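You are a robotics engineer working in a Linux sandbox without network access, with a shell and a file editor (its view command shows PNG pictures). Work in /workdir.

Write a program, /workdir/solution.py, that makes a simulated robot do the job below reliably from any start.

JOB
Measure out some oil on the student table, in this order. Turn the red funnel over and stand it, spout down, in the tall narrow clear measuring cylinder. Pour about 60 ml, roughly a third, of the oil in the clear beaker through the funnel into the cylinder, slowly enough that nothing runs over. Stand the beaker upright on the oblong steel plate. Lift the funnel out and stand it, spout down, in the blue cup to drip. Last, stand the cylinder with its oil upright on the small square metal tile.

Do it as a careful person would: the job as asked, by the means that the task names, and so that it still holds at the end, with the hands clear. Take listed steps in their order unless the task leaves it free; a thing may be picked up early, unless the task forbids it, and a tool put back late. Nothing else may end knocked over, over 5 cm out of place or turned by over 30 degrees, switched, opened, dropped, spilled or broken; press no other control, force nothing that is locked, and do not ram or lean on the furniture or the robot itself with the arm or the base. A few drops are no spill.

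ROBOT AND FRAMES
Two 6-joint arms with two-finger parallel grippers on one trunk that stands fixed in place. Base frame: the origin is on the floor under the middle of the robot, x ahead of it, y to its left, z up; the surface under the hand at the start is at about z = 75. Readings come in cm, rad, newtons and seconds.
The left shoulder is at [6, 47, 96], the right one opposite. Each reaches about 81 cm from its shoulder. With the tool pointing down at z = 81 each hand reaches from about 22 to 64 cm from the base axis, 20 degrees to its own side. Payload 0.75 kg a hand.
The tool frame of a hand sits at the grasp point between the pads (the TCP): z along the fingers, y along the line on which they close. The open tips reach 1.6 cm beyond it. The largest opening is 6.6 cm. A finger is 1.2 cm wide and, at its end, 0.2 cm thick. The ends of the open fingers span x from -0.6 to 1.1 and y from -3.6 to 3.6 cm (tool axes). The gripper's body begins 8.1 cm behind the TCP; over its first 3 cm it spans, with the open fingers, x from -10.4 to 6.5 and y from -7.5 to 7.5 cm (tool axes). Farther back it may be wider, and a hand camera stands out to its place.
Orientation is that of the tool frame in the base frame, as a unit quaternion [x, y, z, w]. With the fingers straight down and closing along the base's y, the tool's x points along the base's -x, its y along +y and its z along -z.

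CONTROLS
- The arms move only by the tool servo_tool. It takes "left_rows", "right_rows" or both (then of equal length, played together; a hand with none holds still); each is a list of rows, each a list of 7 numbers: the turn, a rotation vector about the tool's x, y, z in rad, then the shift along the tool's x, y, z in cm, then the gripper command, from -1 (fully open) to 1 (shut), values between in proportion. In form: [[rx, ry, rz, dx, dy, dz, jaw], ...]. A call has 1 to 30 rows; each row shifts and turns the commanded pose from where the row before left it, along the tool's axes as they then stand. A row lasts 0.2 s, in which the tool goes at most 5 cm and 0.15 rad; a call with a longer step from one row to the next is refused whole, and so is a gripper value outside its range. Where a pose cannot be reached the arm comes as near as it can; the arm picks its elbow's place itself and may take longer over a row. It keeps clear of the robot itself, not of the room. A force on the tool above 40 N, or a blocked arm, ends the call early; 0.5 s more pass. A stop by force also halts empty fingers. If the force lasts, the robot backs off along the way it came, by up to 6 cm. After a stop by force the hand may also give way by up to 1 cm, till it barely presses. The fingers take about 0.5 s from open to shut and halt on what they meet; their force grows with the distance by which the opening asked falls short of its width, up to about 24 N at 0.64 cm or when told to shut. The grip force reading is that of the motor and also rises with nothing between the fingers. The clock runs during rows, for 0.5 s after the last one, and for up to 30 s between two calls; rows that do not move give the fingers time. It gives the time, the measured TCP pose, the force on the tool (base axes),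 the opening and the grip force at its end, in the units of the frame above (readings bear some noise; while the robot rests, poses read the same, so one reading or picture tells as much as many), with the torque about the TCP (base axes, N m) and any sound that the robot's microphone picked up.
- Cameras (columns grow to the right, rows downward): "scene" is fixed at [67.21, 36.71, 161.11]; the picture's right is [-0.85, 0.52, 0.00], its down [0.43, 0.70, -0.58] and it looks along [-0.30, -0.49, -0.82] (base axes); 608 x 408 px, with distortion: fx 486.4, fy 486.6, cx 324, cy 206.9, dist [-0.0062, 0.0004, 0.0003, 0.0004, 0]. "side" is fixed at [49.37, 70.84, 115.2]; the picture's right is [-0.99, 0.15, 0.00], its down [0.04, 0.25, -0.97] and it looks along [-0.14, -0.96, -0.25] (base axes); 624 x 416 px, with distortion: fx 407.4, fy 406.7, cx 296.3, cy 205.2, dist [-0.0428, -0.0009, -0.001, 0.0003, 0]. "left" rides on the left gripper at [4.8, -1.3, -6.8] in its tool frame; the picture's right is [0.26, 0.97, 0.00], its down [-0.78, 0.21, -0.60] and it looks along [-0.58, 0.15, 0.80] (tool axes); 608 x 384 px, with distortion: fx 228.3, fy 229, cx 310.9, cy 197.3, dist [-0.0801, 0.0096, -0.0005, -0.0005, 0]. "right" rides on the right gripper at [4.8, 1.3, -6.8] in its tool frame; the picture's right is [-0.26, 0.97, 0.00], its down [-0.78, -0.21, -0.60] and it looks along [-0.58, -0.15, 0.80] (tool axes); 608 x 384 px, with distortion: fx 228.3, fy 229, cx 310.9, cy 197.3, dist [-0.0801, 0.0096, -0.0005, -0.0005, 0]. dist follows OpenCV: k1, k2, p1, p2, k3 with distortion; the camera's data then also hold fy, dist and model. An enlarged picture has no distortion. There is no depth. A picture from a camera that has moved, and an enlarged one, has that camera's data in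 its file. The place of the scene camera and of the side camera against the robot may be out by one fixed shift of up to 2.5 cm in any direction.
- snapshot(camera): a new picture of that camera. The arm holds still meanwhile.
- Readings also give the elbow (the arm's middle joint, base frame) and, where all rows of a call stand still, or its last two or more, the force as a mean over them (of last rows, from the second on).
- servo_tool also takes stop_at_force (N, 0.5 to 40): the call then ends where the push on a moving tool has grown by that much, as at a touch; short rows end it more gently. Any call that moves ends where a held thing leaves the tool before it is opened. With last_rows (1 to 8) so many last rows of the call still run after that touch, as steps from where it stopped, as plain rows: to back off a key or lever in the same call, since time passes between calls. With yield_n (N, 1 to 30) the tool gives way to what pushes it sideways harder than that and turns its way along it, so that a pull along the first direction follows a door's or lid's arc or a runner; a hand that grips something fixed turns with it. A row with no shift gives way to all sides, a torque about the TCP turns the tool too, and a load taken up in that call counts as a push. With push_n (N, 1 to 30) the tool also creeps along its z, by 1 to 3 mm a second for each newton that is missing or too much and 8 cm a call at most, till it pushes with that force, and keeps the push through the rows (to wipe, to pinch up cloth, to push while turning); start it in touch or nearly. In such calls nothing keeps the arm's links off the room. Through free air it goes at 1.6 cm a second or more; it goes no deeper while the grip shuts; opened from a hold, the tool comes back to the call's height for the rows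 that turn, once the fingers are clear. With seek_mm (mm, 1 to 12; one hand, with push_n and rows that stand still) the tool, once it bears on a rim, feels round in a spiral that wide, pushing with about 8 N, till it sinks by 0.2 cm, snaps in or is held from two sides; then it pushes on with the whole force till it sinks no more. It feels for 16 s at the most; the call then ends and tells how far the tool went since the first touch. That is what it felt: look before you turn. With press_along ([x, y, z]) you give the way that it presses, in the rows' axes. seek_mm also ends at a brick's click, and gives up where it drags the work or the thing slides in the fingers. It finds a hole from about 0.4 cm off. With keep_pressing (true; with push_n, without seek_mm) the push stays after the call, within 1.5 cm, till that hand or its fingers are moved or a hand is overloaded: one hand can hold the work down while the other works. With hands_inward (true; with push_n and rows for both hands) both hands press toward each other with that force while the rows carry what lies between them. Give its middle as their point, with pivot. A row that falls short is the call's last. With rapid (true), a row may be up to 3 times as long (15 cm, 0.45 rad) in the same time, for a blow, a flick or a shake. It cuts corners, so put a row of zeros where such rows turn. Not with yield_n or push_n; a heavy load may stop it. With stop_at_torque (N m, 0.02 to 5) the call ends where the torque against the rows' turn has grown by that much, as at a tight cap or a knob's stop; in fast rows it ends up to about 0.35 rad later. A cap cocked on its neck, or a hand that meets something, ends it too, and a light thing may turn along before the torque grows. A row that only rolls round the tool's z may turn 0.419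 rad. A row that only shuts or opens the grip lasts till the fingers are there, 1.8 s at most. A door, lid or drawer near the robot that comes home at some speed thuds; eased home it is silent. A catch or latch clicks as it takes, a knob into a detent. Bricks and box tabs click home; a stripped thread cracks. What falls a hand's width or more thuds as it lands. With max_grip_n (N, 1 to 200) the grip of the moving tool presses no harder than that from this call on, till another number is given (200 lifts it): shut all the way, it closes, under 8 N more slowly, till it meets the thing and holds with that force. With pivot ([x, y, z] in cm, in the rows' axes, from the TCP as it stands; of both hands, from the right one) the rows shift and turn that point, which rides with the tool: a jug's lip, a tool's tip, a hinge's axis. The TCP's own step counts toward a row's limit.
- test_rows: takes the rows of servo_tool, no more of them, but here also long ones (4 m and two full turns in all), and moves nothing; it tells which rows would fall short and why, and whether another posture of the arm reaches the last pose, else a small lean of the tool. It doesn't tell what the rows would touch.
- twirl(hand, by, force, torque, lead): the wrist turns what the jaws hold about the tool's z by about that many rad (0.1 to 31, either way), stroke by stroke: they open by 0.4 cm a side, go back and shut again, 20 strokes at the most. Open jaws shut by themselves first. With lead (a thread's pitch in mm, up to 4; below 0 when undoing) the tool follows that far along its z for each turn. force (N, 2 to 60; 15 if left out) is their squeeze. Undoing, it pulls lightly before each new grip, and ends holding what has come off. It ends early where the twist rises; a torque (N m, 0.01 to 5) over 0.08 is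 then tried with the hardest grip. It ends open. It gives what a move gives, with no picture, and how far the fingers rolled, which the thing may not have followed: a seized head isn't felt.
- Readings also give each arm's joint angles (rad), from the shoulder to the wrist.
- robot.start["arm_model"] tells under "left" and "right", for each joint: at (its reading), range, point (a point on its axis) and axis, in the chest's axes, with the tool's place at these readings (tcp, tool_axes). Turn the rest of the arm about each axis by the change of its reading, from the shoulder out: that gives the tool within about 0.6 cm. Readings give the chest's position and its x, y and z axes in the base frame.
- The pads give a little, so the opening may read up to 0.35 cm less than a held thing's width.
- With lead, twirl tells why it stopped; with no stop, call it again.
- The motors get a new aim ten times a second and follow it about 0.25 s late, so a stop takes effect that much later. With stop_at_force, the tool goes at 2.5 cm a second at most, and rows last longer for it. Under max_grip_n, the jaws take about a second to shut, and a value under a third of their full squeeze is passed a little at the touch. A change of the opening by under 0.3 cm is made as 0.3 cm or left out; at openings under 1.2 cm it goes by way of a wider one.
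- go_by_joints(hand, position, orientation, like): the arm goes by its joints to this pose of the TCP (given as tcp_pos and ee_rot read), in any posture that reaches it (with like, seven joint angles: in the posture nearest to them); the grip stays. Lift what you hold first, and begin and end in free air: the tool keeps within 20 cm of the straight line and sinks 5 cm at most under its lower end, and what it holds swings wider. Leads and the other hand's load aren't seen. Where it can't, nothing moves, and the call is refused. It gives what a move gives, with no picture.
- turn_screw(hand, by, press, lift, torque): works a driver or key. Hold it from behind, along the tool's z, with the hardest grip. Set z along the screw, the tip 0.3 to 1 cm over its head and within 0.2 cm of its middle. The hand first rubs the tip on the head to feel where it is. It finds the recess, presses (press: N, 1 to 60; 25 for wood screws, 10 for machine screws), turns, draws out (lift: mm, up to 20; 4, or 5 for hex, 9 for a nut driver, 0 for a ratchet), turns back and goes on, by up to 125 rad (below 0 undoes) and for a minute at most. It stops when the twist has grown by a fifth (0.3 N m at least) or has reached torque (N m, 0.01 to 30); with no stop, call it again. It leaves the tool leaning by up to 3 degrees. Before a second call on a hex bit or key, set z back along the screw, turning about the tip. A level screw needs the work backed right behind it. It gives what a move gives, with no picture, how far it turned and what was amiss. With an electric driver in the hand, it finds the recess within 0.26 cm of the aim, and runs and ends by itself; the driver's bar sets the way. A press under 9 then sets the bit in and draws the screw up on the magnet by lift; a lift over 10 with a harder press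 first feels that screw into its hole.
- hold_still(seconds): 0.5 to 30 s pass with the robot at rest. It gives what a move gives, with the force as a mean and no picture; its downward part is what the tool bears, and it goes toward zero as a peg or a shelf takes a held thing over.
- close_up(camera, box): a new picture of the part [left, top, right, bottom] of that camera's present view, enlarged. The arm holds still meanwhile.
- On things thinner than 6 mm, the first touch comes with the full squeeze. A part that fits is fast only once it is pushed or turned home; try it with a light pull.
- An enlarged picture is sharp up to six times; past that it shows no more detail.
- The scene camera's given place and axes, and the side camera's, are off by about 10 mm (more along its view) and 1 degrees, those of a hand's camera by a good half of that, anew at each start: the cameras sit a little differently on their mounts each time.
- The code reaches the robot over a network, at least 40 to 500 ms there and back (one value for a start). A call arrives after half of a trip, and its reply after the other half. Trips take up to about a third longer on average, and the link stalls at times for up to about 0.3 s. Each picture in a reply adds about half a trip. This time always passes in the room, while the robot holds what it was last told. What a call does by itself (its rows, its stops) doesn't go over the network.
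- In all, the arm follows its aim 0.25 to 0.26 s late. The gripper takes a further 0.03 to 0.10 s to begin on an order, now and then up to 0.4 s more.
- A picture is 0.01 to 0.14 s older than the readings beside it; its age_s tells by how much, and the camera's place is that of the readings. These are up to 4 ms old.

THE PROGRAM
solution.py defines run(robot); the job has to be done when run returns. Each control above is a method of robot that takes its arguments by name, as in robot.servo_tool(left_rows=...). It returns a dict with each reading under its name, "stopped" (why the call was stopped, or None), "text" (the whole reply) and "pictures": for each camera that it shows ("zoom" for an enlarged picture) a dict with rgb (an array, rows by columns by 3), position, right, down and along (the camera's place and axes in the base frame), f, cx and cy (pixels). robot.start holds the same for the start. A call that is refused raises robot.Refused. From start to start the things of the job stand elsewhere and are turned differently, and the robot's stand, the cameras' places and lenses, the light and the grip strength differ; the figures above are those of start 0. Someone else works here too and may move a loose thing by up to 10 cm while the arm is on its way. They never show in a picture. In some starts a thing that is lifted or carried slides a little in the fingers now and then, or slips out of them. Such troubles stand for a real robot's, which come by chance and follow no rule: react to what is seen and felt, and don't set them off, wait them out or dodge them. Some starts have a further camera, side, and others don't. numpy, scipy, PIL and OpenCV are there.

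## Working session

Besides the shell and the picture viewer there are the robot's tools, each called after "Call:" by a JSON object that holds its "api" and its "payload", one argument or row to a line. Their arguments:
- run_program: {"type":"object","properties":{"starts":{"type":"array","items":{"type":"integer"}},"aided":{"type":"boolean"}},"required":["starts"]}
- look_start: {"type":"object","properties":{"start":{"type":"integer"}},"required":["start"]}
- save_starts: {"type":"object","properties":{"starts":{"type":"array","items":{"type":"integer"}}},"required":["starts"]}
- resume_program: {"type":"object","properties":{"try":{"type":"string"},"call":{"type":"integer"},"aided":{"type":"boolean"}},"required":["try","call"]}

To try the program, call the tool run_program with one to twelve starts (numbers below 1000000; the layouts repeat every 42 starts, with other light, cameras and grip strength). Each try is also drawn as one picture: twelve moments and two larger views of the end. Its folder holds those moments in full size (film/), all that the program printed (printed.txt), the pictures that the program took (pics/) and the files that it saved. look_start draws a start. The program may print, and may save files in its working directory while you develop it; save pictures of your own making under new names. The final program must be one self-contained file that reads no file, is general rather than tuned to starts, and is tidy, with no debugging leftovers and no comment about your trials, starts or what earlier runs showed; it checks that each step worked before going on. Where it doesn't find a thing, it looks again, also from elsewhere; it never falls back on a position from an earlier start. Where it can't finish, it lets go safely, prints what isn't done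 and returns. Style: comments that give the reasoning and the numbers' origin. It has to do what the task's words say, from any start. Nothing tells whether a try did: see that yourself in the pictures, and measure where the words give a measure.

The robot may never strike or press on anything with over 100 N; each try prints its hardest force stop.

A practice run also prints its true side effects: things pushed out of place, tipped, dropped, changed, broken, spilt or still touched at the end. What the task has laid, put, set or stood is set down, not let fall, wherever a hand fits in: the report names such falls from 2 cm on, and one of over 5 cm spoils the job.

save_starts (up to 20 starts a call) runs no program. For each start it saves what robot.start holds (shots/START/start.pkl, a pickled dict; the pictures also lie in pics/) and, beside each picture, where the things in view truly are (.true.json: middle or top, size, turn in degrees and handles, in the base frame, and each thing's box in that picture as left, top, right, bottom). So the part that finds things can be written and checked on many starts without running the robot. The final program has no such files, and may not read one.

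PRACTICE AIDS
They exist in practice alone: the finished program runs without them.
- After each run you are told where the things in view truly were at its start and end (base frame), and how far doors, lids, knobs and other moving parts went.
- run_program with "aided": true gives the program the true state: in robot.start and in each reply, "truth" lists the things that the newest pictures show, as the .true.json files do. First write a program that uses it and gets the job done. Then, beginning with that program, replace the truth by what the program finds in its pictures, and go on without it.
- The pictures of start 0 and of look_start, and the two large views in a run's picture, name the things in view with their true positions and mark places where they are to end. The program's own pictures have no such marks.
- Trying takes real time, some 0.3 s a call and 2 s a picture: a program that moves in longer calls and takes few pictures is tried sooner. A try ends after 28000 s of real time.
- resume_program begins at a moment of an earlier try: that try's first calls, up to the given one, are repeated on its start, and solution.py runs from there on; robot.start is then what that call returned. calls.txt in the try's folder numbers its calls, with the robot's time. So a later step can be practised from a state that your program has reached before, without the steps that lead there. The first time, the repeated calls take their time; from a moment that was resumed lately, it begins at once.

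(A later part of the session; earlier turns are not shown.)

View /workdir/dev/s1.png

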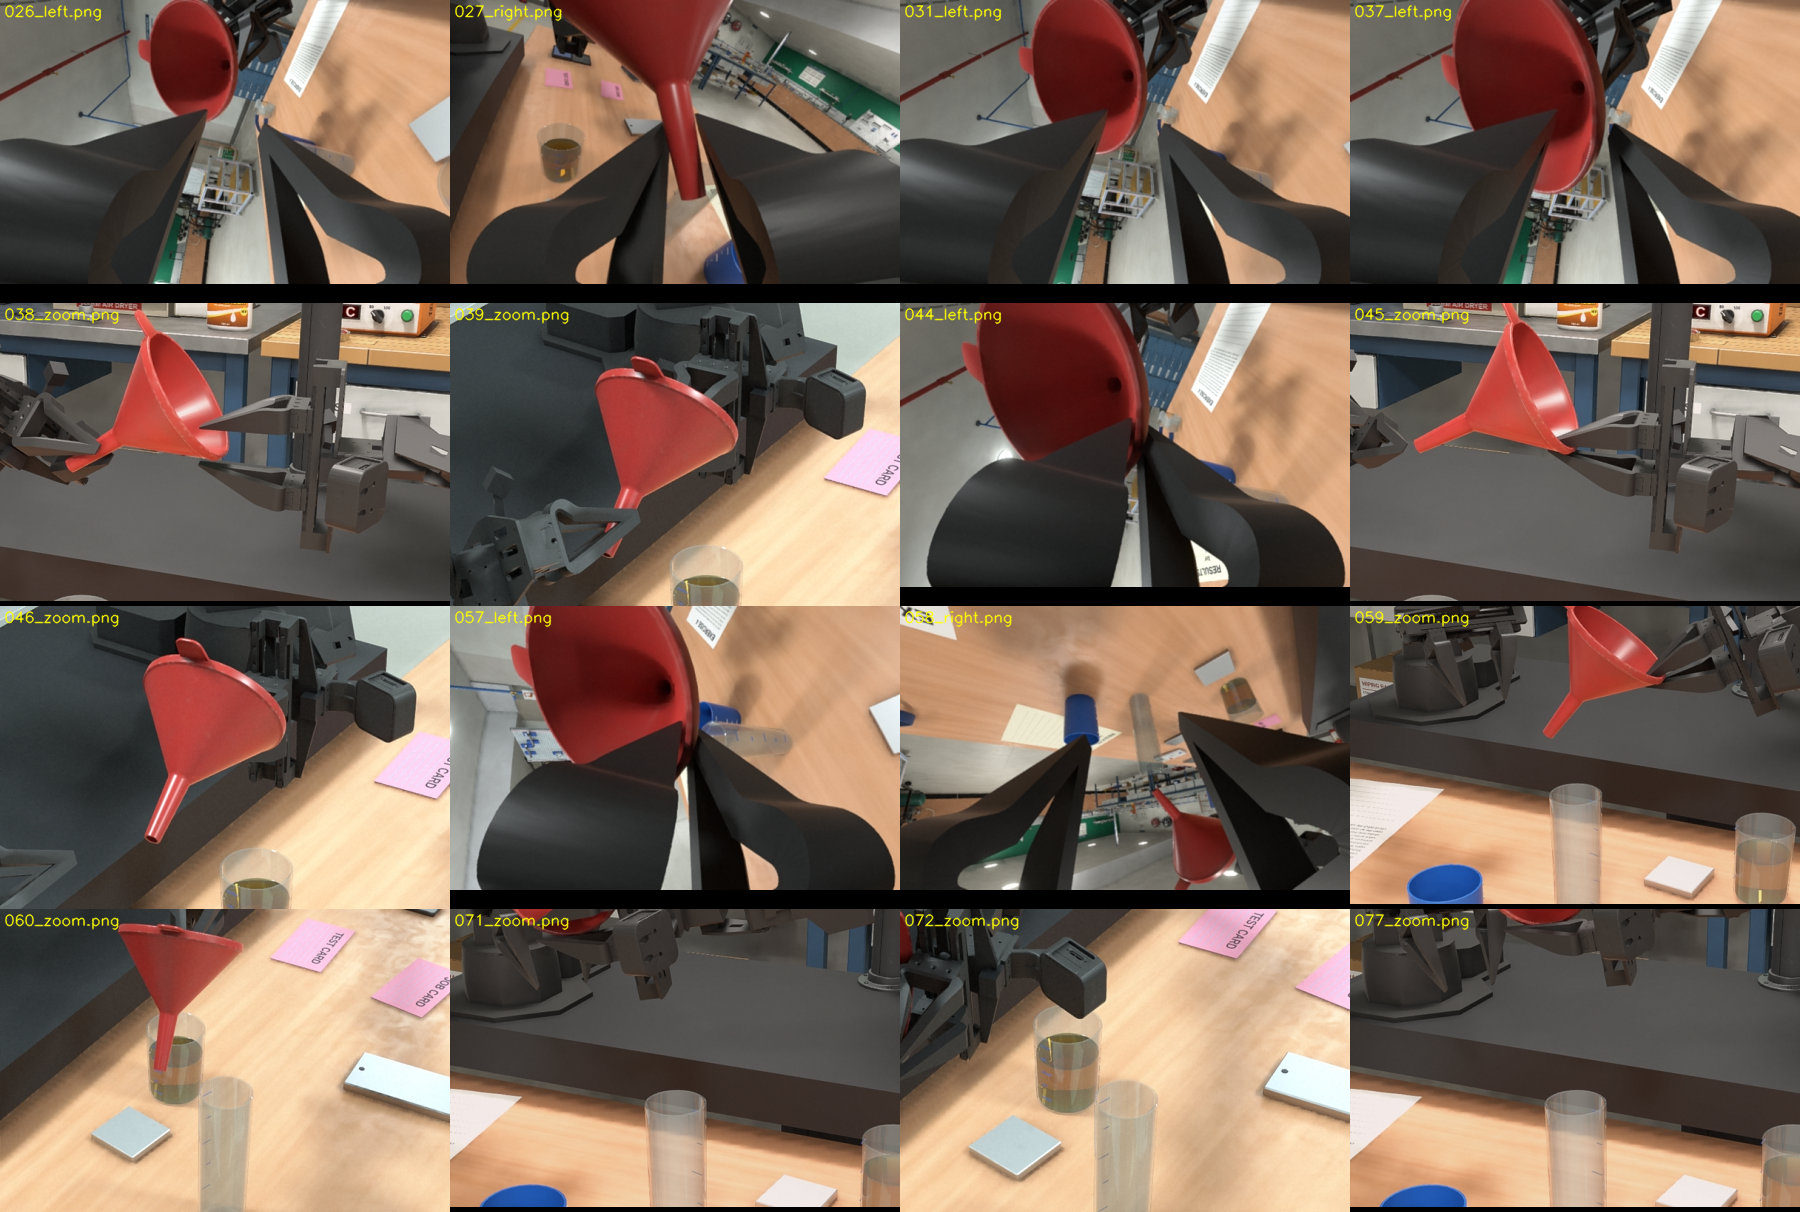

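```bash
cd /workdir; ls; ls dev runs; wc -l dev/*.py; cat dev/kin.py
```

```text
dev
pics
runs
shots
solution.py
start0
dev:
common.py
e1.py
e2.py
e2h.py
e3.py
fing0.py
fing1.py
h_006_start1.png
h_006_start19.png
h_006_start4.png
herr.pkl
herr.py
herr2.py
kin.py
lg.sh
mot0.py
s1.png
s2.png
shape.py
sheet.png
sheet.py
show.py
tab.py
tab.txt
vis0.py

runs:
004_start0
005_start0
006_start1
006_start19
006_start4
007_start19
008_start19
009_start19
010_start19
   10 dev/common.py
   19 dev/e1.py
   35 dev/e2.py
   16 dev/e2h.py
   61 dev/e3.py
   14 dev/fing0.py
   54 dev/fing1.py
   45 dev/herr.py
   25 dev/herr2.py
   37 dev/kin.py
   67 dev/mot0.py
   31 dev/shape.py
   17 dev/sheet.py
    7 dev/show.py
   14 dev/tab.py
   71 dev/vis0.py
  523 total
import numpy as np
from scipy.spatial.transform import Rotation as Rot
def rotv(v): return Rot.from_rotvec(v).as_matrix()
def logr(R): return Rot.from_matrix(R).as_rotvec()
def pose(R,p):
    T=np.eye(4); T[:3,:3]=R; T[:3,3]=p; return T
def read_pose(r,h): return pose(Rot.from_quat(r[h+'_ee_rot']).as_matrix(),r[h+'_tcp_pos'])
def Rz(a): return rotv([0,0,a])
def Ry(a): return rotv([0,a,0])
def Rx(a): return rotv([a,0,0])
L1,L2,L3,OFF=30.594,30.0,19.97,np.arctan2(6,30)
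SH={'left':np.array([6,47,96.]),'right':np.array([6,-47,96.])}
SG={'left':-1,'right':1}
def q6(r,h):
    q=np.array(r[h+'_joint angles'])[[0,1,3,4,5,6]]; return q
def fk(h,q):
    s=SG[h]
    R=Rz(s*q[0]); e=SH[h]+R@Ry(q[1]+OFF)@[0,0,L1]
    R=R@Ry(q[1]+q[2]); w=e+R@[0,0,L2]
    R=R@Rz(s*q[3])@Ry(q[4])@Rz(s*q[5])
    return pose(R,w+R@[0,0,L3]),e,w

LO=np.array([-3.054,-1.815,0.035,-3.054,-1.833,-3.054]); HI=np.array([3.054,1.222,3.107,3.054,2.199,3.054])
def ik_all(h,T):
    s=SG[h]; w=T[:3,3]-L3*T[:3,2]-SH[h]; az=np.arctan2(w[1],w[0]); r=np.hypot(w[0],w[1])
    c=(r*r+w[2]**2-L1*L1-L2*L2)/(2*L1*L2)
    if abs(c)>1: return []
    b=np.arccos(c); a1=np.arctan2(r,w[2])-np.arctan2(L2*np.sin(b),L1+L2*np.cos(b))
    W=(Rz(az)@Ry(a1+b)).T@T[:3,:3]; out=[]
    for k in (1,-1):
        q4=k*np.arccos(np.clip(W[2,2],-1,1)); q3=np.arctan2(k*W[1,2],k*W[0,2]); q5=np.arctan2(k*W[2,1],-k*W[2,0])
        out.append(np.array([s*az,a1-OFF,b+OFF,s*q3,q4,s*q5]))
    return out
def ik(h,T,near):
    S=[q for q in ik_all(h,T) if np.all(q>LO) and np.all(q<HI)]
    return min(S,key=lambda q:np.abs(q-near).sum()) if S else None
def tool(az,pitch,roll=0): return Rz(az)@Ry(np.pi/2+pitch)@Rz(roll)
```

```bash
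cd /workdir/dev; cat mot0.py e2h.py e3.py
```

```text
import pickle
np.set_printoptions(precision=2,suppress=True,linewidth=200)
def inv(T): return pose(T[:3,:3].T,-T[:3,:3].T@T[:3,3])
class Bot:
    def __init__(s,robot):
        s.robot=robot; s.r=robot.start; s.C={h:read_pose(s.r,h) for h in SH}; s.jaw={h:-1 for h in SH}; s.log=[]; s.n=0; s.pics=[]
        s.truth={t['name']:t for t in s.r.get('truth',[])}
    def got(s,r,h):
        s.r=r; s.n+=1
        for t in r.get('truth',[]): s.truth[t['name']]=t
        if r['stopped']:
            print('STOP',r['stopped'])
            if 'measured one' in r['stopped']: s.C[h]=read_pose(r,h)
        s.log.append((h,ik(h,s.C[h],q6(r,h)),q6(r,h),r[h+'_wrist_force']))
    def rows(s,h,Ts,jaw=None,**k):
        J=[s.jaw[h]]*len(Ts) if jaw is None else np.broadcast_to(jaw,len(Ts))
        for i in range(0,len(Ts),30):
            rows=[]
            for T,j in zip(Ts[i:i+30],J[i:i+30]):
                D=inv(s.C[h])@T; rows.append([*map(float,logr(D[:3,:3])),*map(float,D[:3,3]),float(j)]); s.C[h]=T; s.jaw[h]=j
            s.got(s.robot.servo_tool(**{h+'_rows':rows},**k),h)
            if s.r['stopped']: break
    def line(s,h,T,v=1.5,w=0.07,**k):
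        A=s.C[h]; d=T[:3,3]-A[:3,3]; r=logr(A[:3,:3].T@T[:3,:3]); n=int(max(1,np.ceil(1.5*max(np.linalg.norm(d)/v,np.linalg.norm(r)/w))))
        t=np.arange(1,n+1)/n; t=t*t*(3-2*t)
        s.rows(h,[pose(A[:3,:3]@rotv(r*u),A[:3,3]+d*u) for u in t],**k)
    def joints(s,h,T,like=None):
        q=ik(h,T,q6(s.r,h) if like is None else like)
        assert q is not None
        r=s.robot.go_by_joints(hand=h,position=list(map(float,T[:3,3])),orientation=list(map(float,Rot.from_matrix(T[:3,:3]).as_quat())),like=[*map(float,q[:2]),0.,*map(float,q[2:])])
        s.C[h]=T; s.got(r,h)
    def jrows(s,h,T,like=None):
        q0=ik(h,s.C[h],q6(s.r,h)); q=ik(h,T,q0 if like is None else like)
        n=int(np.ceil(1.5*max(np.abs(q-q0).max()/0.08,np.abs(q-q0)[:3].max()/0.04)))+1; t=np.arange(1,n+1)/n; t=t*t*(3-2*t)
        s.rows(h,[fk(h,q0+(q-q0)*u)[0] for u in t]); print('jrows',q,q6(s.r,h))
    def M(s,h): return read_pose(s.r,h)
    def settle(s,h,T,n=4,tol=0.12):
        for i in range(n):
            M=s.M(h); d=T[:3,3]-M[:3,3]; r=logr(T[:3,:3]@M[:3,:3].T)
            if np.linalg.norm(d)<tol and np.linalg.norm(r)<0.01: break
            s.line(h,pose(rotv(r)@s.C[h][:3,:3],s.C[h][:3,3]+d))
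    def rel(s,h,d,**k):
        T=s.C[h].copy(); T[:3,3]+=d; s.line(h,T,**k)
    def grip(s,h,w,n=4,**k):
        s.rows(h,[s.C[h]]*n,jaw=1-2*w/6.6,**k)
    def snap(s,cam,tag=''):
        r=s.robot.snapshot(camera=cam); s.n+=1
        for t in r.get('truth',[]): s.truth[t['name']]=t
        s.pics.append(dict(cam=cam,tag=tag,pic=r['pictures'][cam],r={k:v for k,v in s.r.items() if k not in('pictures','text')},truth=dict(s.truth))); return r['pictures'][cam]
    def zoom(s,cam,X,half,p=None,tag=''):
        p=p or s.robot.start['pictures'][cam]; d=np.array(X)-p['position']; z=d@p['along']; u,v=p['cx']+p['f']*(d@p['right'])/z, p['cy']+p['f']*(d@p['down'])/z; k=p['f']*half/z
        H,W=p['rgb'].shape[:2]
        box=[int(max(0,u-k*1.5)),int(max(0,v-k)),int(min(W,u+k*1.5)),int(min(H,v+k))]
        if box[2]-box[0]<20 or box[3]-box[1]<20: return
        r=s.robot.close_up(camera=cam,box=box); s.n+=1
        for t in r.get('truth',[]): s.truth[t['name']]=t
        s.pics.append(dict(cam=cam,tag=tag,pic=r['pictures']['zoom'],r={k:v for k,v in s.r.items() if k not in('pictures','text')},truth=dict(s.truth)))
    def say(s,h,tag,name=None):
        M=s.M(h); t=s.truth.get(name,{})
        print(s.n,tag,'t',s.r['time'],'M',M[:3,3],'M-C',M[:3,3]-s.C[h][:3,3],'q',q6(s.r,h),'F',s.r[h+'_wrist_force'],'w',s.r[h+'_gripper_width'],s.r[h+'_gripper_force'],{k:v for k,v in t.items() if k not in('name','size')})
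    def dump(s):
        pickle.dump(dict(log=s.log,pics=s.pics),open('data.pkl','wb'))
def azim(h,p): return np.arctan2(p[1]-SH[h][1],p[0]-SH[h][0])
def axis_xy(t):
    c=np.array(t['centre'][:2])
    if t['name']=='funnel': a=np.radians(t['yaw']); c=c-np.array([np.cos(a),np.sin(a)])
    return c
_log=open('log.txt','w')
_p=print
def print(*a,**k): _p(*a,file=_log,flush=True)
DQ={'right':np.radians([-0.5,0.2,-0.3,0.6,0.7,-3.2]),'left':np.radians([0.1,-0.3,-0.1,0.4,-0.2,-2.0])}
DS={'right':np.array([-0.35,-0.09,0.17]),'left':np.array([-0.26,0.44,-0.26])}
def toread(b,h,T,near=None):
    T=T.copy(); T[:3,3]-=DS[h]; q=ik(h,T,q6(b.r,h) if near is None else near); return fk(h,q-DQ[h])[0]
def true(b,h):
    T=fk(h,q6(b.r,h)+DQ[h])[0]@inv(fk(h,q6(b.r,h))[0])@b.M(h); T[:3,3]+=DS[h]; return T
def goto(b,h,T,settle=4,**k):
    R=toread(b,h,T); off=b.C[h][:3,3]-b.M(h)[:3,3]; A=R.copy(); A[:3,3]+=[0,0,0.6]
    b.line(h,A,**k); b.settle(h,R,settle)
def back(T,d,up=0):
    T=T.copy(); T[:3,3]-=d*T[:3,2]; T[2,3]+=up; return T
def views(b,X,half,tag=''):
    b.zoom('side',X,half,tag=tag); b.zoom('scene',X,half,tag=tag)
def rimgrasp(F,side,depth=0.4):
    # F: funnel frame, z from mouth to spout; side: unit radial direction in world
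    a=F[:3,2]; g=np.radians(36); z=a*np.cos(g)-side*np.sin(g); y=side*np.cos(g)+a*np.sin(g)
    p=F[:3,3]+a*0.6+side*5.45+z*depth
    return [pose(np.stack([np.cross(s*y,z),s*y,z],1),p) for s in (1,-1)]
def run(robot):
    b=Bot(robot); h='right'
    try:
        b.joints('left',pose(tool(-0.9,0.8),[32,30,110]))
        f=axis_xy(b.truth['funnel']); c=axis_xy(b.truth['measuring cylinder'])
        G=pose(tool(azim(h,f),0.7),[*f,85.0]); G[:3,3]-=G[:3,2]*0.6+G[:3,0]*0.1
        b.joints(h,toread(b,h,back(G,7,10)),np.array([0,0,1,0,0.3,0])); b.grip(h,4)
        goto(b,h,back(G,6,0)); b.say(h,'pre'); b.snap(h)
        goto(b,h,G,v=1); b.say(h,'at','funnel'); b.snap(h)
        b.grip(h,0); b.say(h,'shut','funnel')
        F0=pose(np.eye(3),[*axis_xy(b.truth['funnel']),75]); inh=inv(true(b,h))@F0
        b.rel(h,[0,0,18]); b.say(h,'lift','funnel')
        H=pose(tool(1.1,0.0,2.5),[34,-6,102]); print(ik_all(h,H))
        q=[q for q in ik_all(h,H) if abs(q[3])<1.6][0]
        b.jrows(h,H,q); b.say(h,'present','funnel')
        F=true(b,h)@inh; a=F[:3,2]; s=np.array([0,0,-1.]); s-=a*(s@a); s/=np.linalg.norm(s)
        h='left'; Gs=rimgrasp(F,s); print([ik_all(h,g) for g in Gs]); G=Gs[0]
        q=min(ik_all(h,G),key=lambda q:abs(q[3])+abs(q[5]))
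        b.jrows(h,toread(b,h,back(G,9),q),q); b.grip(h,3); b.snap(h); b.snap('right')
        goto(b,h,back(G,4)); b.snap(h)
        goto(b,h,G,v=0.6); b.say(h,'at','funnel'); b.snap(h); views(b,G[:3,3],12)
        b.grip(h,0); b.say(h,'shut','funnel'); inh=inv(true(b,h))@F
        b.grip('right',5); b.say(h,'given','funnel')
        b.line('right',back(b.C['right'],10)); b.say(h,'alone','funnel'); b.snap(h); views(b,G[:3,3],12)
        b.jrows('right',pose(tool(0.9,0.9),[30,-22,97]),np.array([0,0,1,0,1,0]))
        az=azim(h,c); F=pose(Ry(np.pi),[*c,97.1]); G=rimgrasp(F,-np.array([np.cos(az),np.sin(az),0]))[0]
        goto(b,h,back(G,0,10)); b.say(h,'above','funnel'); b.snap(h); b.snap('right'); views(b,F[:3,3],14)
        t=b.truth['funnel']
        goto(b,h,back(G,0,1),v=0.7); b.say(h,'near','funnel'); views(b,F[:3,3],12)
        b.rel(h,[0,0,-1.0],v=0.3); b.say(h,'in','funnel')
        b.grip(h,2.5); b.say(h,'open','funnel')
        b.line(h,back(b.C[h],6),v=0.7); b.say(h,'back','funnel'); print(b.truth['measuring cylinder']); views(b,F[:3,3],12)
        b.line(h,back(b.C[h],4,4)); b.grip(h,6.6)
        p=axis_xy(b.truth['fresh oil beaker'])
        G=pose(tool(-1.35,0.45),[*p,80.0]); G[:3,3]+=G[:3,2]*0.0
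        b.joints(h,toread(b,h,back(G,8,10),np.array([0,0,1,0,-1,0])),np.array([0,0,1,0,-1,0]))
        goto(b,h,back(G,6)); b.say(h,'pre','fresh oil beaker')
        goto(b,h,back(G,3.5),v=0.7); b.say(h,'pre','fresh oil beaker')
        b.line(h,b.C[h]@pose(np.eye(3),[0,0,3.5]),v=0.5); b.say(h,'at','fresh oil beaker')
        b.grip(h,0); b.say(h,'shut','fresh oil beaker')
        B0=pose(Rz(-1.35),[*axis_xy(b.truth['fresh oil beaker']),75]); inh=inv(true(b,h))@B0
        b.rel(h,[0,0,3],v=0.7); b.say(h,'lift','fresh oil beaker'); b.snap(h)
        b.rel(h,[0,0,20],v=1.5); b.say(h,'lift','fresh oil beaker')
        def tilt(th,lipz,d):
            pd=az+np.radians(-50); u=np.array([np.cos(pd),np.sin(pd),0]); R=rotv(np.cross([0,0,1],u)*th)
            lip=np.array([*c,lipz])-u*d
            return pose(R@Rz(az),lip-R@(u*3.3+[0,0,9]))@inv(inh)
        goto(b,h,tilt(0,107,6)); b.say(h,'bypour','fresh oil beaker')
        goto(b,h,tilt(0.5,103,3)); b.say(h,'tilt','fresh oil beaker')
        for th in [36,42,46,50,53,56]:
            goto(b,h,tilt(np.radians(th),100.5,2.5),settle=0,w=0.02); b.say(h,'tilt%d'%th,'fresh oil beaker'); b.zoom('side',[*c,92],17)
            if th>=46: 
                b.r=robot.hold_still(seconds=3); b.zoom('side',[*c,92],17)
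        b.snap(h); b.snap('right')
        goto(b,h,tilt(0.5,103,3),settle=0); b.r=robot.hold_still(seconds=8); b.zoom('side',[*c,92],17); b.zoom('side',[*c,79],5); b.zoom('scene',[*c,79],5)
    finally: b.dump()
```

```bash
cd /workdir/dev; cat common.py sheet.py show.py lg.sh vis0.py fing1.py herr.py herr2.py shape.py
```

```text
import json,glob,pickle,os,numpy as np
names=['funnel','measuring cylinder','fresh oil beaker','steel slide plate','condensate cup','polished metal tile']
short=dict(zip(names,['funnel','cyl','beaker','plate','cup','tile']))
def truth(s):
    T={}
    for f in glob.glob(f'/workdir/shots/{s}/pics/*.true.json'):
        for t in json.load(open(f))['things']:
            if t['name'] in short: T[short[t['name']]]=t
    return T
def start(s): return pickle.load(open(f'/workdir/shots/{s}/start.pkl','rb'))
import sys,cv2,numpy as np
from common import *
def sheet(ims,cols,w=None,labels=None):
    if w is None: w=max(i.shape[1] for i in ims)
    out=[]
    ims=[cv2.resize(i,(w,int(i.shape[0]*w/i.shape[1])),interpolation=cv2.INTER_AREA if i.shape[1]>w else cv2.INTER_CUBIC) for i in ims]
    h=max(i.shape[0] for i in ims)
    rows=(len(ims)+cols-1)//cols
    S=np.zeros((rows*h,cols*w,3),np.uint8)
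    for k,i in enumerate(ims):
        r,c=divmod(k,cols); S[r*h:r*h+i.shape[0],c*w:c*w+w]=i
        if labels: cv2.putText(S,str(labels[k]),(c*w+4,r*h+16),0,0.5,(255,255,0),1,cv2.LINE_AA)
    return S
def save(name,rgb): cv2.imwrite('/workdir/dev/'+name,rgb[...,::-1])
if __name__=='__main__':
    cam=sys.argv[1]; ss=list(map(int,sys.argv[2:]))
    save('sheet.png',sheet([start(s)['pictures'][cam]['rgb'] for s in ss],3,608,ss))
import sys,glob
from sheet import *
run=sys.argv[1]; sel=sys.argv[2]; w=int(sys.argv[3]) if len(sys.argv)>3 else 450; cols=int(sys.argv[4]) if len(sys.argv)>4 else 4
d=glob.glob(f'/workdir/runs/{run}*')[0]
fs=sorted(glob.glob(d+'/pics/*.png'))[4:]
fs=eval('fs[%s]'%sel) if ':' in sel else [fs[i] for i in eval('[%s]'%sel)]
save('s1.png',sheet([cv2.imread(f)[...,::-1] for f in fs],cols,w,[f.split('/')[-1] for f in fs]))
sed "s/'centre'//; s/'foot_top_z'//; s/ F \[[^]]*\]//; s/'yaw': //; s/'tilt': /T/; s/  */ /g" /workdir/runs/$1*/log.txt | cut -c1-${2:-230}
import numpy as np, cv2, json
from kin import *
from scipy.optimize import least_squares
np.set_printoptions(precision=3,suppress=True,linewidth=200)
def loadpic(path):
    p=json.load(open(path[:-4]+'.json')); p['rgb']=cv2.imread(path)[...,::-1].copy(); return p
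class Cam:
    def __init__(s,p):
        R=np.array([p['right'],p['down'],p['along']],float).T
        u,_,v=np.linalg.svd(R); s.T=pose(u@v,p['position'])
        s.f=np.array([p['f'],p.get('fy',p['f'])]); s.c=np.array([p['cx'],p['cy']])
        s.k=np.array(p['dist'],float) if 'dist' in p else np.zeros(5)
        s.rgb=p['rgb']; s.h,s.w=s.rgb.shape[:2]
    def pix(s,X):
        z=np.maximum(X[...,2],0.3); x=X[...,0]/z; y=X[...,1]/z; r=np.minimum(x*x+y*y,4)
        k1,k2,p1,p2,k3=s.k; g=1+r*(k1+r*(k2+r*k3))
        return np.stack([x*g+2*p1*x*y+p2*(r+2*x*x),y*g+p1*(r+2*y*y)+2*p2*x*y],-1)*s.f+s.c
def inv(T):
    return pose(T[:3,:3].T,-T[:3,:3].T@T[:3,3])
def tr(T,X): return X@T[:3,:3].T+T[:3,3]
def dpose(v): return pose(rotv(v[3:]),v[:3])
def arc(r,z,a0,a1,n):
    a=np.linspace(a0,a1,n+2)[1:-1]
    return np.stack([r*np.cos(a),r*np.sin(a),z+0*a],1),np.stack([-np.sin(a),np.cos(a),0*a],1)
def flank(r0,z0,r1,z1,c,n):
    d=np.hypot(c[0],c[1]); az=np.arctan2(c[1],c[0]); k=(r1-r0)/(z1-z0)
    q=(r0+k*(c[2]-z0))/d
    ph=np.arccos(np.clip(q,-1,1)); X=[];Tn=[]
    t=np.linspace(0,1,n+2)[1:-1]
    for sg in (1,-1):
        a=az+sg*ph; A=np.array([r0*np.cos(a),r0*np.sin(a),z0]);B=np.array([r1*np.cos(a),r1*np.sin(a),z1])
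        X.append(A+t[:,None]*(B-A)); Tn.append(np.tile(sg*(B-A)/np.linalg.norm(B-A),(n,1)))
    return np.vstack(X),np.vstack(Tn),az,ph,abs(q)<1
def cat(L): return np.vstack([l[0] for l in L]),np.vstack([l[1] for l in L])
def vessel(sh,c):
    r0,r1,h=sh
    X,T,az,ph,ok=flank(r0,0,r1,h,c,16)
    return cat([(X,T),arc(r0,0,az-ph,az+ph,16),arc(r1,h,az+ph,az+2*np.pi-ph,16)])
def funnel(sh,c):
    R,hb,rc,hc,rs,rt,H=sh
    X,T,az,ph,ok=flank(rs,hc,rt,H,c,10)
    L=[(X,T),arc(rt,H,az+ph,az+2*np.pi-ph,5)]
    X,T,az,p2,ok=flank(rc,hb,rs,hc,c,14)
    L+=[(X,T),arc(R,0,az-ph,az+ph,20),arc(R,hb,az+1.57,az+max(p2,1.6),4),arc(R,hb,az-max(p2,1.6),az-1.57,4)]
    return cat(L)
def box(sh,c):
    a,b,h=sh; P=np.array([[a,b,h],[-a,b,h],[-a,-b,h],[a,-b,h],[a,b,h]]); t=np.linspace(0.08,0.92,10)[:,None]
    return cat([(P[i]+t*(P[i+1]-P[i]),np.tile((P[i+1]-P[i])/np.linalg.norm(P[i+1]-P[i]),(10,1))) for i in range(4)])
SHAPE={'funnel':(funnel,[5.75,0.7,5.65,7.5,0.8,0.55,12.5]),'cyl':(vessel,[2.4,2.5,17]),'beaker':(vessel,[3.1,3.25,9]),'cup':(vessel,[3.3,3.5,9]),'plate':(box,[6.95,3.45,1.15]),'tile':(box,[3.15,3.15,0.85])}
def feat(rgb):
    L=np.log(rgb.astype(np.float32)+12); return L
def search(cam,F,u,n,rng,sig=1.0):
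    t=np.arange(-rng-3,rng+3.01,0.5); P=(u[:,None]+t[None,:,None]*n[:,None]).astype(np.float32)
    tg=np.stack([-n[:,1],n[:,0]],1).astype(np.float32)
    V=sum(cv2.remap(F,P[...,0]+k*tg[:,0:1],P[...,1]+k*tg[:,1:2],cv2.INTER_LINEAR,borderMode=cv2.BORDER_REPLICATE) for k in (-2,-1,0,1,2))/5
    from scipy.ndimage import gaussian_filter1d
    G=gaussian_filter1d(V,2*sig,axis=1,order=1)*2
    m=G.mean(-1,keepdims=True); S=np.sqrt(((G-m)**2).sum(-1)*3+0.3*m[...,0]**2)
    S=S*np.exp(-0.5*(t/(rng*0.8))**2); S[:,:5]=0;S[:,-5:]=0
    i=S.argmax(1); j=np.arange(len(u)); a,b,c=S[j,i-1],S[j,i],S[j,i+1]
    off=t[i]+0.25*(a-c)/np.minimum(a-2*b+c,-1e-9)
    ok=(u[:,0]>3)&(u[:,1]>3)&(u[:,0]<cam.w-4)&(u[:,1]<cam.h-4)&(b>0.01)
    return off,ok
def contour(name,sh,Tco,cam):
    X,T=SHAPE[name][0](sh,inv(Tco)[:3,3]); u=cam.pix(tr(Tco,X)); v=cam.pix(tr(Tco,X+0.01*T))-u
    v/=np.linalg.norm(v,axis=1,keepdims=True)+1e-12
    return u,np.stack([v[:,1],-v[:,0]],1)
def objpose(t): return pose(Rz(np.radians(t['yaw'])),[t['centre'][0],t['centre'][1],75])
def draw(im,u,col,k=1):
    for p in u:
        if np.all(np.abs(p)<5000): cv2.circle(im,(int(round((p[0]*k+(k-1)/2)*16)),int(round((p[1]*k+(k-1)/2)*16))),16,col,-1,cv2.LINE_AA,4)
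from vis0 import *
from common import *
from sheet import *
import itertools,pickle
from scipy.sparse import lil_matrix
def fmodel(m,w):
    x0,x1,yin,a,b,x2,th,c,d,zt=m; X=[];T=[]
    for sg in (-1,1):
        y=w/2+yin
        for A,B,n in (([x1,y,zt],[x0,y,zt],6),([x0,y,zt],[x0-a*4.5,y+b*4.5,zt-4.5],16),([x2+c*3.5,y+th+d*3.5,zt-3.5],[x2,y+th,zt],16)):
            A=np.array(A)*[1,sg,1];B=np.array(B)*[1,sg,1]; t=np.linspace(0.15,0.85,n) if n==6 else np.linspace(0.06,0.94,n)
            X.append(A+t[:,None]*(B-A)); T.append(np.tile(sg*(B-A)/np.linalg.norm(B-A),(n,1)))
    return np.vstack(X),np.vstack(T)
def con(cam,Tc,x,m,w):
    X,T=fmodel(m,w); A=inv(Tc@dpose(x)); u=cam.pix(tr(A,X)); v=cam.pix(tr(A,X+.01*T))-u; v/=np.linalg.norm(v,axis=1,keepdims=True)
    return u,np.stack([-v[:,1],v[:,0]],1)
m=np.array([-0.3,0.65,0.05,0.27,0.0,0.65,0.15,0.27,0.3,1.6])
items=[]
for s in range(46):
    st=start(s)
    for h in ['left','right']:
        c=Cam(st['pictures'][h]); items.append([c,inv(read_pose(st,h))@c.T,6.6,len(items)])
D=json.load(open('/workdir/runs/005_start0/pics/049_right.json'))
for n,w in ((51,4.95),(53,3.3)): items.append([Cam(loadpic('/workdir/runs/005_start0/pics/%03d_right.png'%n)),items[1][1],w,1])
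N=92; xs=np.zeros((N,6))
def meas(cam,u,nn,rng):
    g=cam.g; t=np.arange(-rng-2,rng+2.01,.25); P=(u[:,None]+t[None,:,None]*nn[:,None]).astype(np.float32)
    V=cv2.remap(g,P[...,0],P[...,1],cv2.INTER_LINEAR,borderMode=cv2.BORDER_REPLICATE)
    G=cv2.GaussianBlur(np.gradient(V,axis=1),(0,1),3)*4
    S=G*(np.roll(V,8,1)<110)*np.exp(-.5*(t/rng)**2); i=np.clip(S.argmax(1),1,len(t)-2); j=np.arange(len(u)); a,b,c=G[j,i-1],G[j,i],G[j,i+1]
    return t[i]+np.clip(0.125*(a-c)/np.minimum(a-2*b+c,-1e-9),-.25,.25),b>8
for it in items:
    cam,Tc,w,k=it; cam.g=cam.rgb.astype(np.float32).max(2)
    if w<6: continue
    B=cv2.GaussianBlur(np.log(cam.g+20),(0,0),2); gx=cv2.Sobel(B,-1,1,0); gy=cv2.Sobel(B,-1,0,1)
    X,T=fmodel(m,w); u,nn=con(cam,Tc,np.zeros(6),m,w); Xc=tr(inv(Tc),X); g=np.arange(-1.3,1.31,.1); V=np.array(list(itertools.product(g,g,g[::2])))
    ui=np.clip(cam.pix(Xc[None]-V[:,None]).round().astype(int),0,[cam.w-1,cam.h-1])
    S=(gx[ui[...,1],ui[...,0]]*nn[:,0]+gy[ui[...,1],ui[...,0]]*nn[:,1]).sum(1); xs[k,:3]=V[S.argmax()]
m0=m.copy(); sm=np.array([1,1,.1,1,1,1,1,1,1,.01])
for rng in [12,8,5,3,2,2]:
    H=np.zeros((N*6+10,)*2); g=np.zeros(N*6+10); R=[]
    for cam,Tc,w,k in items:
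        u,nn=con(cam,Tc,xs[k],m,w); off,ok=meas(cam,u,nn,rng); p=np.r_[xs[k],m]
        J=np.stack([((con(cam,Tc,(p+1e-4*e)[:6],(p+1e-4*e)[6:],w)[0]-u)*nn).sum(1)/1e-4 for e in np.eye(16)],1)
        s=max(0.3,rng/4); W=ok/(1+(off/s/1.5)**2)/s**2; I=np.r_[k*6:k*6+6,N*6:N*6+10]; H[np.ix_(I,I)]+=J.T@(J*W[:,None]); g[I]+=J.T@(W*off); R.append(off*ok)
    sp=np.r_[np.tile([.4]*3+[.006]*3,N),sm]; H+=np.diag(sp**-2); g-=np.r_[xs.ravel(),m-m0]/sp**2
    d=np.linalg.solve(H,g); xs+=d[:-10].reshape(-1,6); m+=d[-10:]; print(rng,m,np.median(np.abs(R)))
print('sd m',np.sqrt(np.diag(np.linalg.inv(H)))[-10:]); print('mount mean L',xs[::2].mean(0),'R',xs[1::2].mean(0),'sd',xs.std(0))
print('post sd',np.sqrt(np.diag(np.linalg.inv(H)))[:6]); print(np.median(np.array(R),0).round(1))
for s in (1,4,19): print(s,'l',(items[2*s][1][:3,:3]@xs[2*s,:3]),np.degrees(items[2*s][1][:3,:3]@xs[2*s,3:]),'r',items[2*s+1][1][:3,:3]@xs[2*s+1,:3],np.degrees(items[2*s+1][1][:3,:3]@xs[2*s+1,3:]))
ims=[]
for cam,Tc,w,k in items[:4]+items[-2:]:
    im=cv2.resize(cam.rgb[100:340,120:480],None,fx=2,fy=2); draw(im,con(cam,Tc,xs[k],m,w)[0]-[120,100],(0,255,0),2); ims.append(im)
save('s1.png',sheet(ims,3,600))
from vis0 import *
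from common import short
from sheet import *
import pickle,sys,itertools
SHAPE['funnel']=(funnel,[5.73,0.63,5.6,7.25,0.8,0.57,12.45]); SHAPE['cyl']=(vessel,[2.16,2.57,17]); SHAPE['beaker']=(vessel,[2.95,3.2,9]); SHAPE['cup']=(vessel,[3.25,3.52,9]); SHAPE['plate']=(box,[7,3.5,1.05]); SHAPE['tile']=(box,[3.2,3.2,0.78])
def op(t):
    T=objpose(t)
    if t['name']=='funnel': T[:3,3]-=T[:3,0]
    return T
def fitcam(p,tru):
    cam=Cam(p); F=feat(cam.rgb); O={short[n]:op(t) for n,t in tru.items() if n in short}
    B=cv2.GaussianBlur(F,(0,0),1.2); gx=cv2.Sobel(B,-1,1,0)/8; gy=cv2.Sobel(B,-1,0,1)/8
    cx=gx[...,0]-gx[...,2]; cy=gy[...,0]-gy[...,2]
    dark=cv2.dilate((cv2.GaussianBlur(cam.rgb,(0,0),1).max(2)<45).astype(np.uint8),np.ones((5,5)))
    m=np.hypot(cx,cy); k=np.minimum(1,0.03/(m+1e-6))*(1-dark); GX=cv2.GaussianBlur(cx*k,(0,0),1.5); GY=cv2.GaussianBlur(cy*k,(0,0),1.5)
    X=[];N=[]
    for n,To in O.items():
        Tco=inv(cam.T)@To; x,t=SHAPE[n][0](SHAPE[n][1],inv(Tco)[:3,3]); u,nn=contour(n,SHAPE[n][1],Tco,cam)
        c=u.mean(0); nn=nn*np.sign(((u-c)*nn).sum(1))[:,None]*(-1 if n=='funnel' else 1)
        X.append(tr(Tco,x)); N.append(nn)
    X=np.vstack(X);N=np.vstack(N); best=(-1e9,0)
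    g=np.radians(np.arange(-9,9.1,0.6)); V=np.array(list(itertools.product(g,g,np.radians(np.arange(-9,9.1,1.5)))))
    Rs=Rot.from_rotvec(V).as_matrix(); u=cam.pix(np.einsum('nj,kji->kni',X[::2],Rs)); ui=np.round(u).astype(int)
    ok=(ui[...,0]>=0)&(ui[...,1]>=0)&(ui[...,0]<cam.w)&(ui[...,1]<cam.h); ui=np.where(ok[...,None],ui,0)
    S=((GX[ui[...,1],ui[...,0]]*N[::2,0]+GY[ui[...,1],ui[...,0]]*N[::2,1])*ok).sum(1)
    x=np.r_[0,0,0,V[S.argmax()]]
    def con(x):
        L=[contour(n,SHAPE[n][1],inv(cam.T@dpose(x))@To,cam) for n,To in O.items()]; return cat(L)
    for rng in [6,4,3,2,2]:
        u,nn=con(x); off,ok=search(cam,F,u,nn,rng,0.8); U=u+off[:,None]*nn
        ok&=dark[np.clip(u[:,1],0,cam.h-1).astype(int),np.clip(u[:,0],0,cam.w-1).astype(int)]==0
        r=least_squares(lambda x:np.r_[((con(x)[0]-U)*nn).sum(1)*ok/max(0.4,rng/5),x[:3]/2],x,loss='cauchy',x_scale=[1]*3+[.02]*3,max_nfev=6); x=r.x
    im=cam.rgb.copy(); draw(im,con(x)[0][ok],(0,255,0))
    return cam.T,x,im,(np.abs(r.fun[:-3])<2)[ok].sum()
if __name__=='__main__':
  out=[]
  for run in sys.argv[1:]:
    D=pickle.load(open(f'/workdir/runs/{run}/data.pkl','rb')); ims=[]
    for e in D['pics']:
        h=e['cam']; Tc,x,im,n=fitcam(e['pic'],e['truth']); M=read_pose(e['r'],h)
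        Tt=Tc@dpose(x)@inv(Tc)@M; E=inv(M)@Tt; q=q6(e['r'],h)
        out.append((run,h,q,M,Tt,n)); ims.append(im)
        if run==sys.argv[1]: print(h[0],q.round(1),n,'tool dp',E[:3,3].round(1),'rot',np.degrees(logr(E[:3,:3])).round(1),'base dp',(Tt[:3,3]-M[:3,3]).round(1),np.degrees(logr(Tt[:3,:3]@M[:3,:3].T)).round(1))
    save(f'h_{run}.png',sheet(ims[::3][:9],3,608))
  pickle.dump(out,open('herr.pkl','wb'))
from vis0 import *
import pickle
D=pickle.load(open('herr.pkl','rb'))
def torque(h,q,load=0):
    def pe(q):
        T,e,w=fk(h,q); return 0.9*(e[2]*0.6)+0.8*(e[2]+w[2])/2+0.8*(T@[-1.5,0,-12,1])[2]
    return np.array([(pe(q+1e-4*np.eye(6)[i])-pe(q))/1e-4 for i in range(6)])*0.0981
for run in ['006_start1','006_start4','006_start19']:
  for h in ['right','left']:
    L=[d for d in D if d[0]==run and d[1]==h and d[5]>200]
    Cm=pose(np.eye(3),[4.8,1.3*SG[h],-6.8]); tq=[torque(h,d[2]) for d in L]
    for mode in ['off','off+flex','off+sign','off+tcp']:
        def res(x):
            r=[]
            for d,t in zip(L,tq):
                q=d[2]; dq=x[:6].copy()
                if mode=='off+flex': dq-=x[12:18]*t/[1,3,2,.6,.6,.1]
                if mode=='off+sign': dq-=x[12:18]*np.tanh(t/0.05)
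                T=fk(h,q+dq)[0]@inv(fk(h,q)[0])@d[3]
                if mode=='off+tcp': T[:3,3]+=x[12:15]*50
                E=inv(T@Cm@dpose(x[6:12]))@d[4]@Cm
                r+=[E[:3,3]/0.1,logr(E[:3,:3])/0.003]
            return np.r_[np.concatenate(r),x[:6]/0.1,x[6:9]/1,x[9:12]/0.02,x[12:]/0.03]
        r=least_squares(res,np.zeros(18),loss='soft_l1'); e=r.fun[:-18].reshape(-1,6)
        print(run[4:],h[0],mode.ljust(8),len(L),'rms %.2fcm %.2fdeg'%(np.sqrt((e[:,:3]**2).mean())*.1,np.degrees(np.sqrt((e[:,3:]**2).mean())*.003)),'dq',np.degrees(r.x[:6]).round(1),'mnt',r.x[6:9].round(1),np.degrees(r.x[9:12]).round(1),np.degrees(r.x[12:]).round(1) if mode!='off' else '')
from vis0 import *
from common import *
from sheet import *
T=truth(0)
order=['funnel','cyl','beaker','plate','cup','tile']
pics={}
for i in range(12): pics[i]=(['side','scene'][i%2],Cam(loadpic('/workdir/runs/004_start0/pics/%03d_zoom.png'%(i+1))))
use=[(0,'funnel'),(1,'funnel'),(2,'cyl'),(3,'cyl'),(2,'funnel'),(2,'tile'),(3,'tile'),(3,'cup'),(4,'beaker'),(5,'beaker'),(6,'plate'),(7,'plate'),(8,'cup'),(9,'cup'),(10,'tile'),(11,'tile')]
idx={};x=[];sg=[]
def var(n,v,s):
    idx[n]=slice(len(x),len(x)+len(v)); x.extend(v); sg.extend(s)
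for c in ['side','scene']: var(c,[0]*6,[2]*3+[.03]*3)
for n in order:
    var(n,SHAPE[n][1],[0.2]*len(SHAPE[n][1])); var(n+'p',[0,0,0],[1,1,.01] if n=='funnel' else [.04,.04,.006])
x=np.array(x,float);x0=x.copy();sg=np.array(sg)
for n in ['cyl','beaker','cup','funnel']: sg[idx[n].stop-1]=0.02
def con(x,i,n):
    c,cam=pics[i]; d=x[idx[n+'p']]; To=objpose(T[n]); To[:2,3]+=d[:2]; To[:3,:3]=To[:3,:3]@Rz(d[2])
    return contour(n,x[idx[n]],inv(cam.T@dpose(x[idx[c]]))@To,cam)
F={i:feat(pics[i][1].rgb) for i in pics}
for it,rng in enumerate([45,45,35,25,15,10,6,4,4,3,3]):
    obs=[]
    for i,n in use:
        u,nn=con(x,i,n); off,ok=search(pics[i][1],F[i],u,nn,rng,max(0.8,rng/15)); obs.append((u+off[:,None]*nn,nn,ok))
    def res(x):
        return np.concatenate([(((con(x,i,n)[0]-o[0])*o[1]).sum(1)*o[2])/max(0.7,rng/5) for (i,n),o in zip(use,obs)]+[(x-x0)/(sg if it>3 else np.where(sg==0.2,0.01,sg))])
    x=least_squares(res,x,loss='cauchy',x_scale=sg,max_nfev=6).x
for k in idx: print(k,x[idx[k]])
ims={i:pics[i][1].rgb.copy() for i in pics}
for (i,n),o in zip(use,obs): draw(ims[i],con(x,i,n)[0],(0,255,0))
save('s1.png',sheet([ims[i] for i in [0,2,3,4,5,9,7,10,11]],3,624))
```

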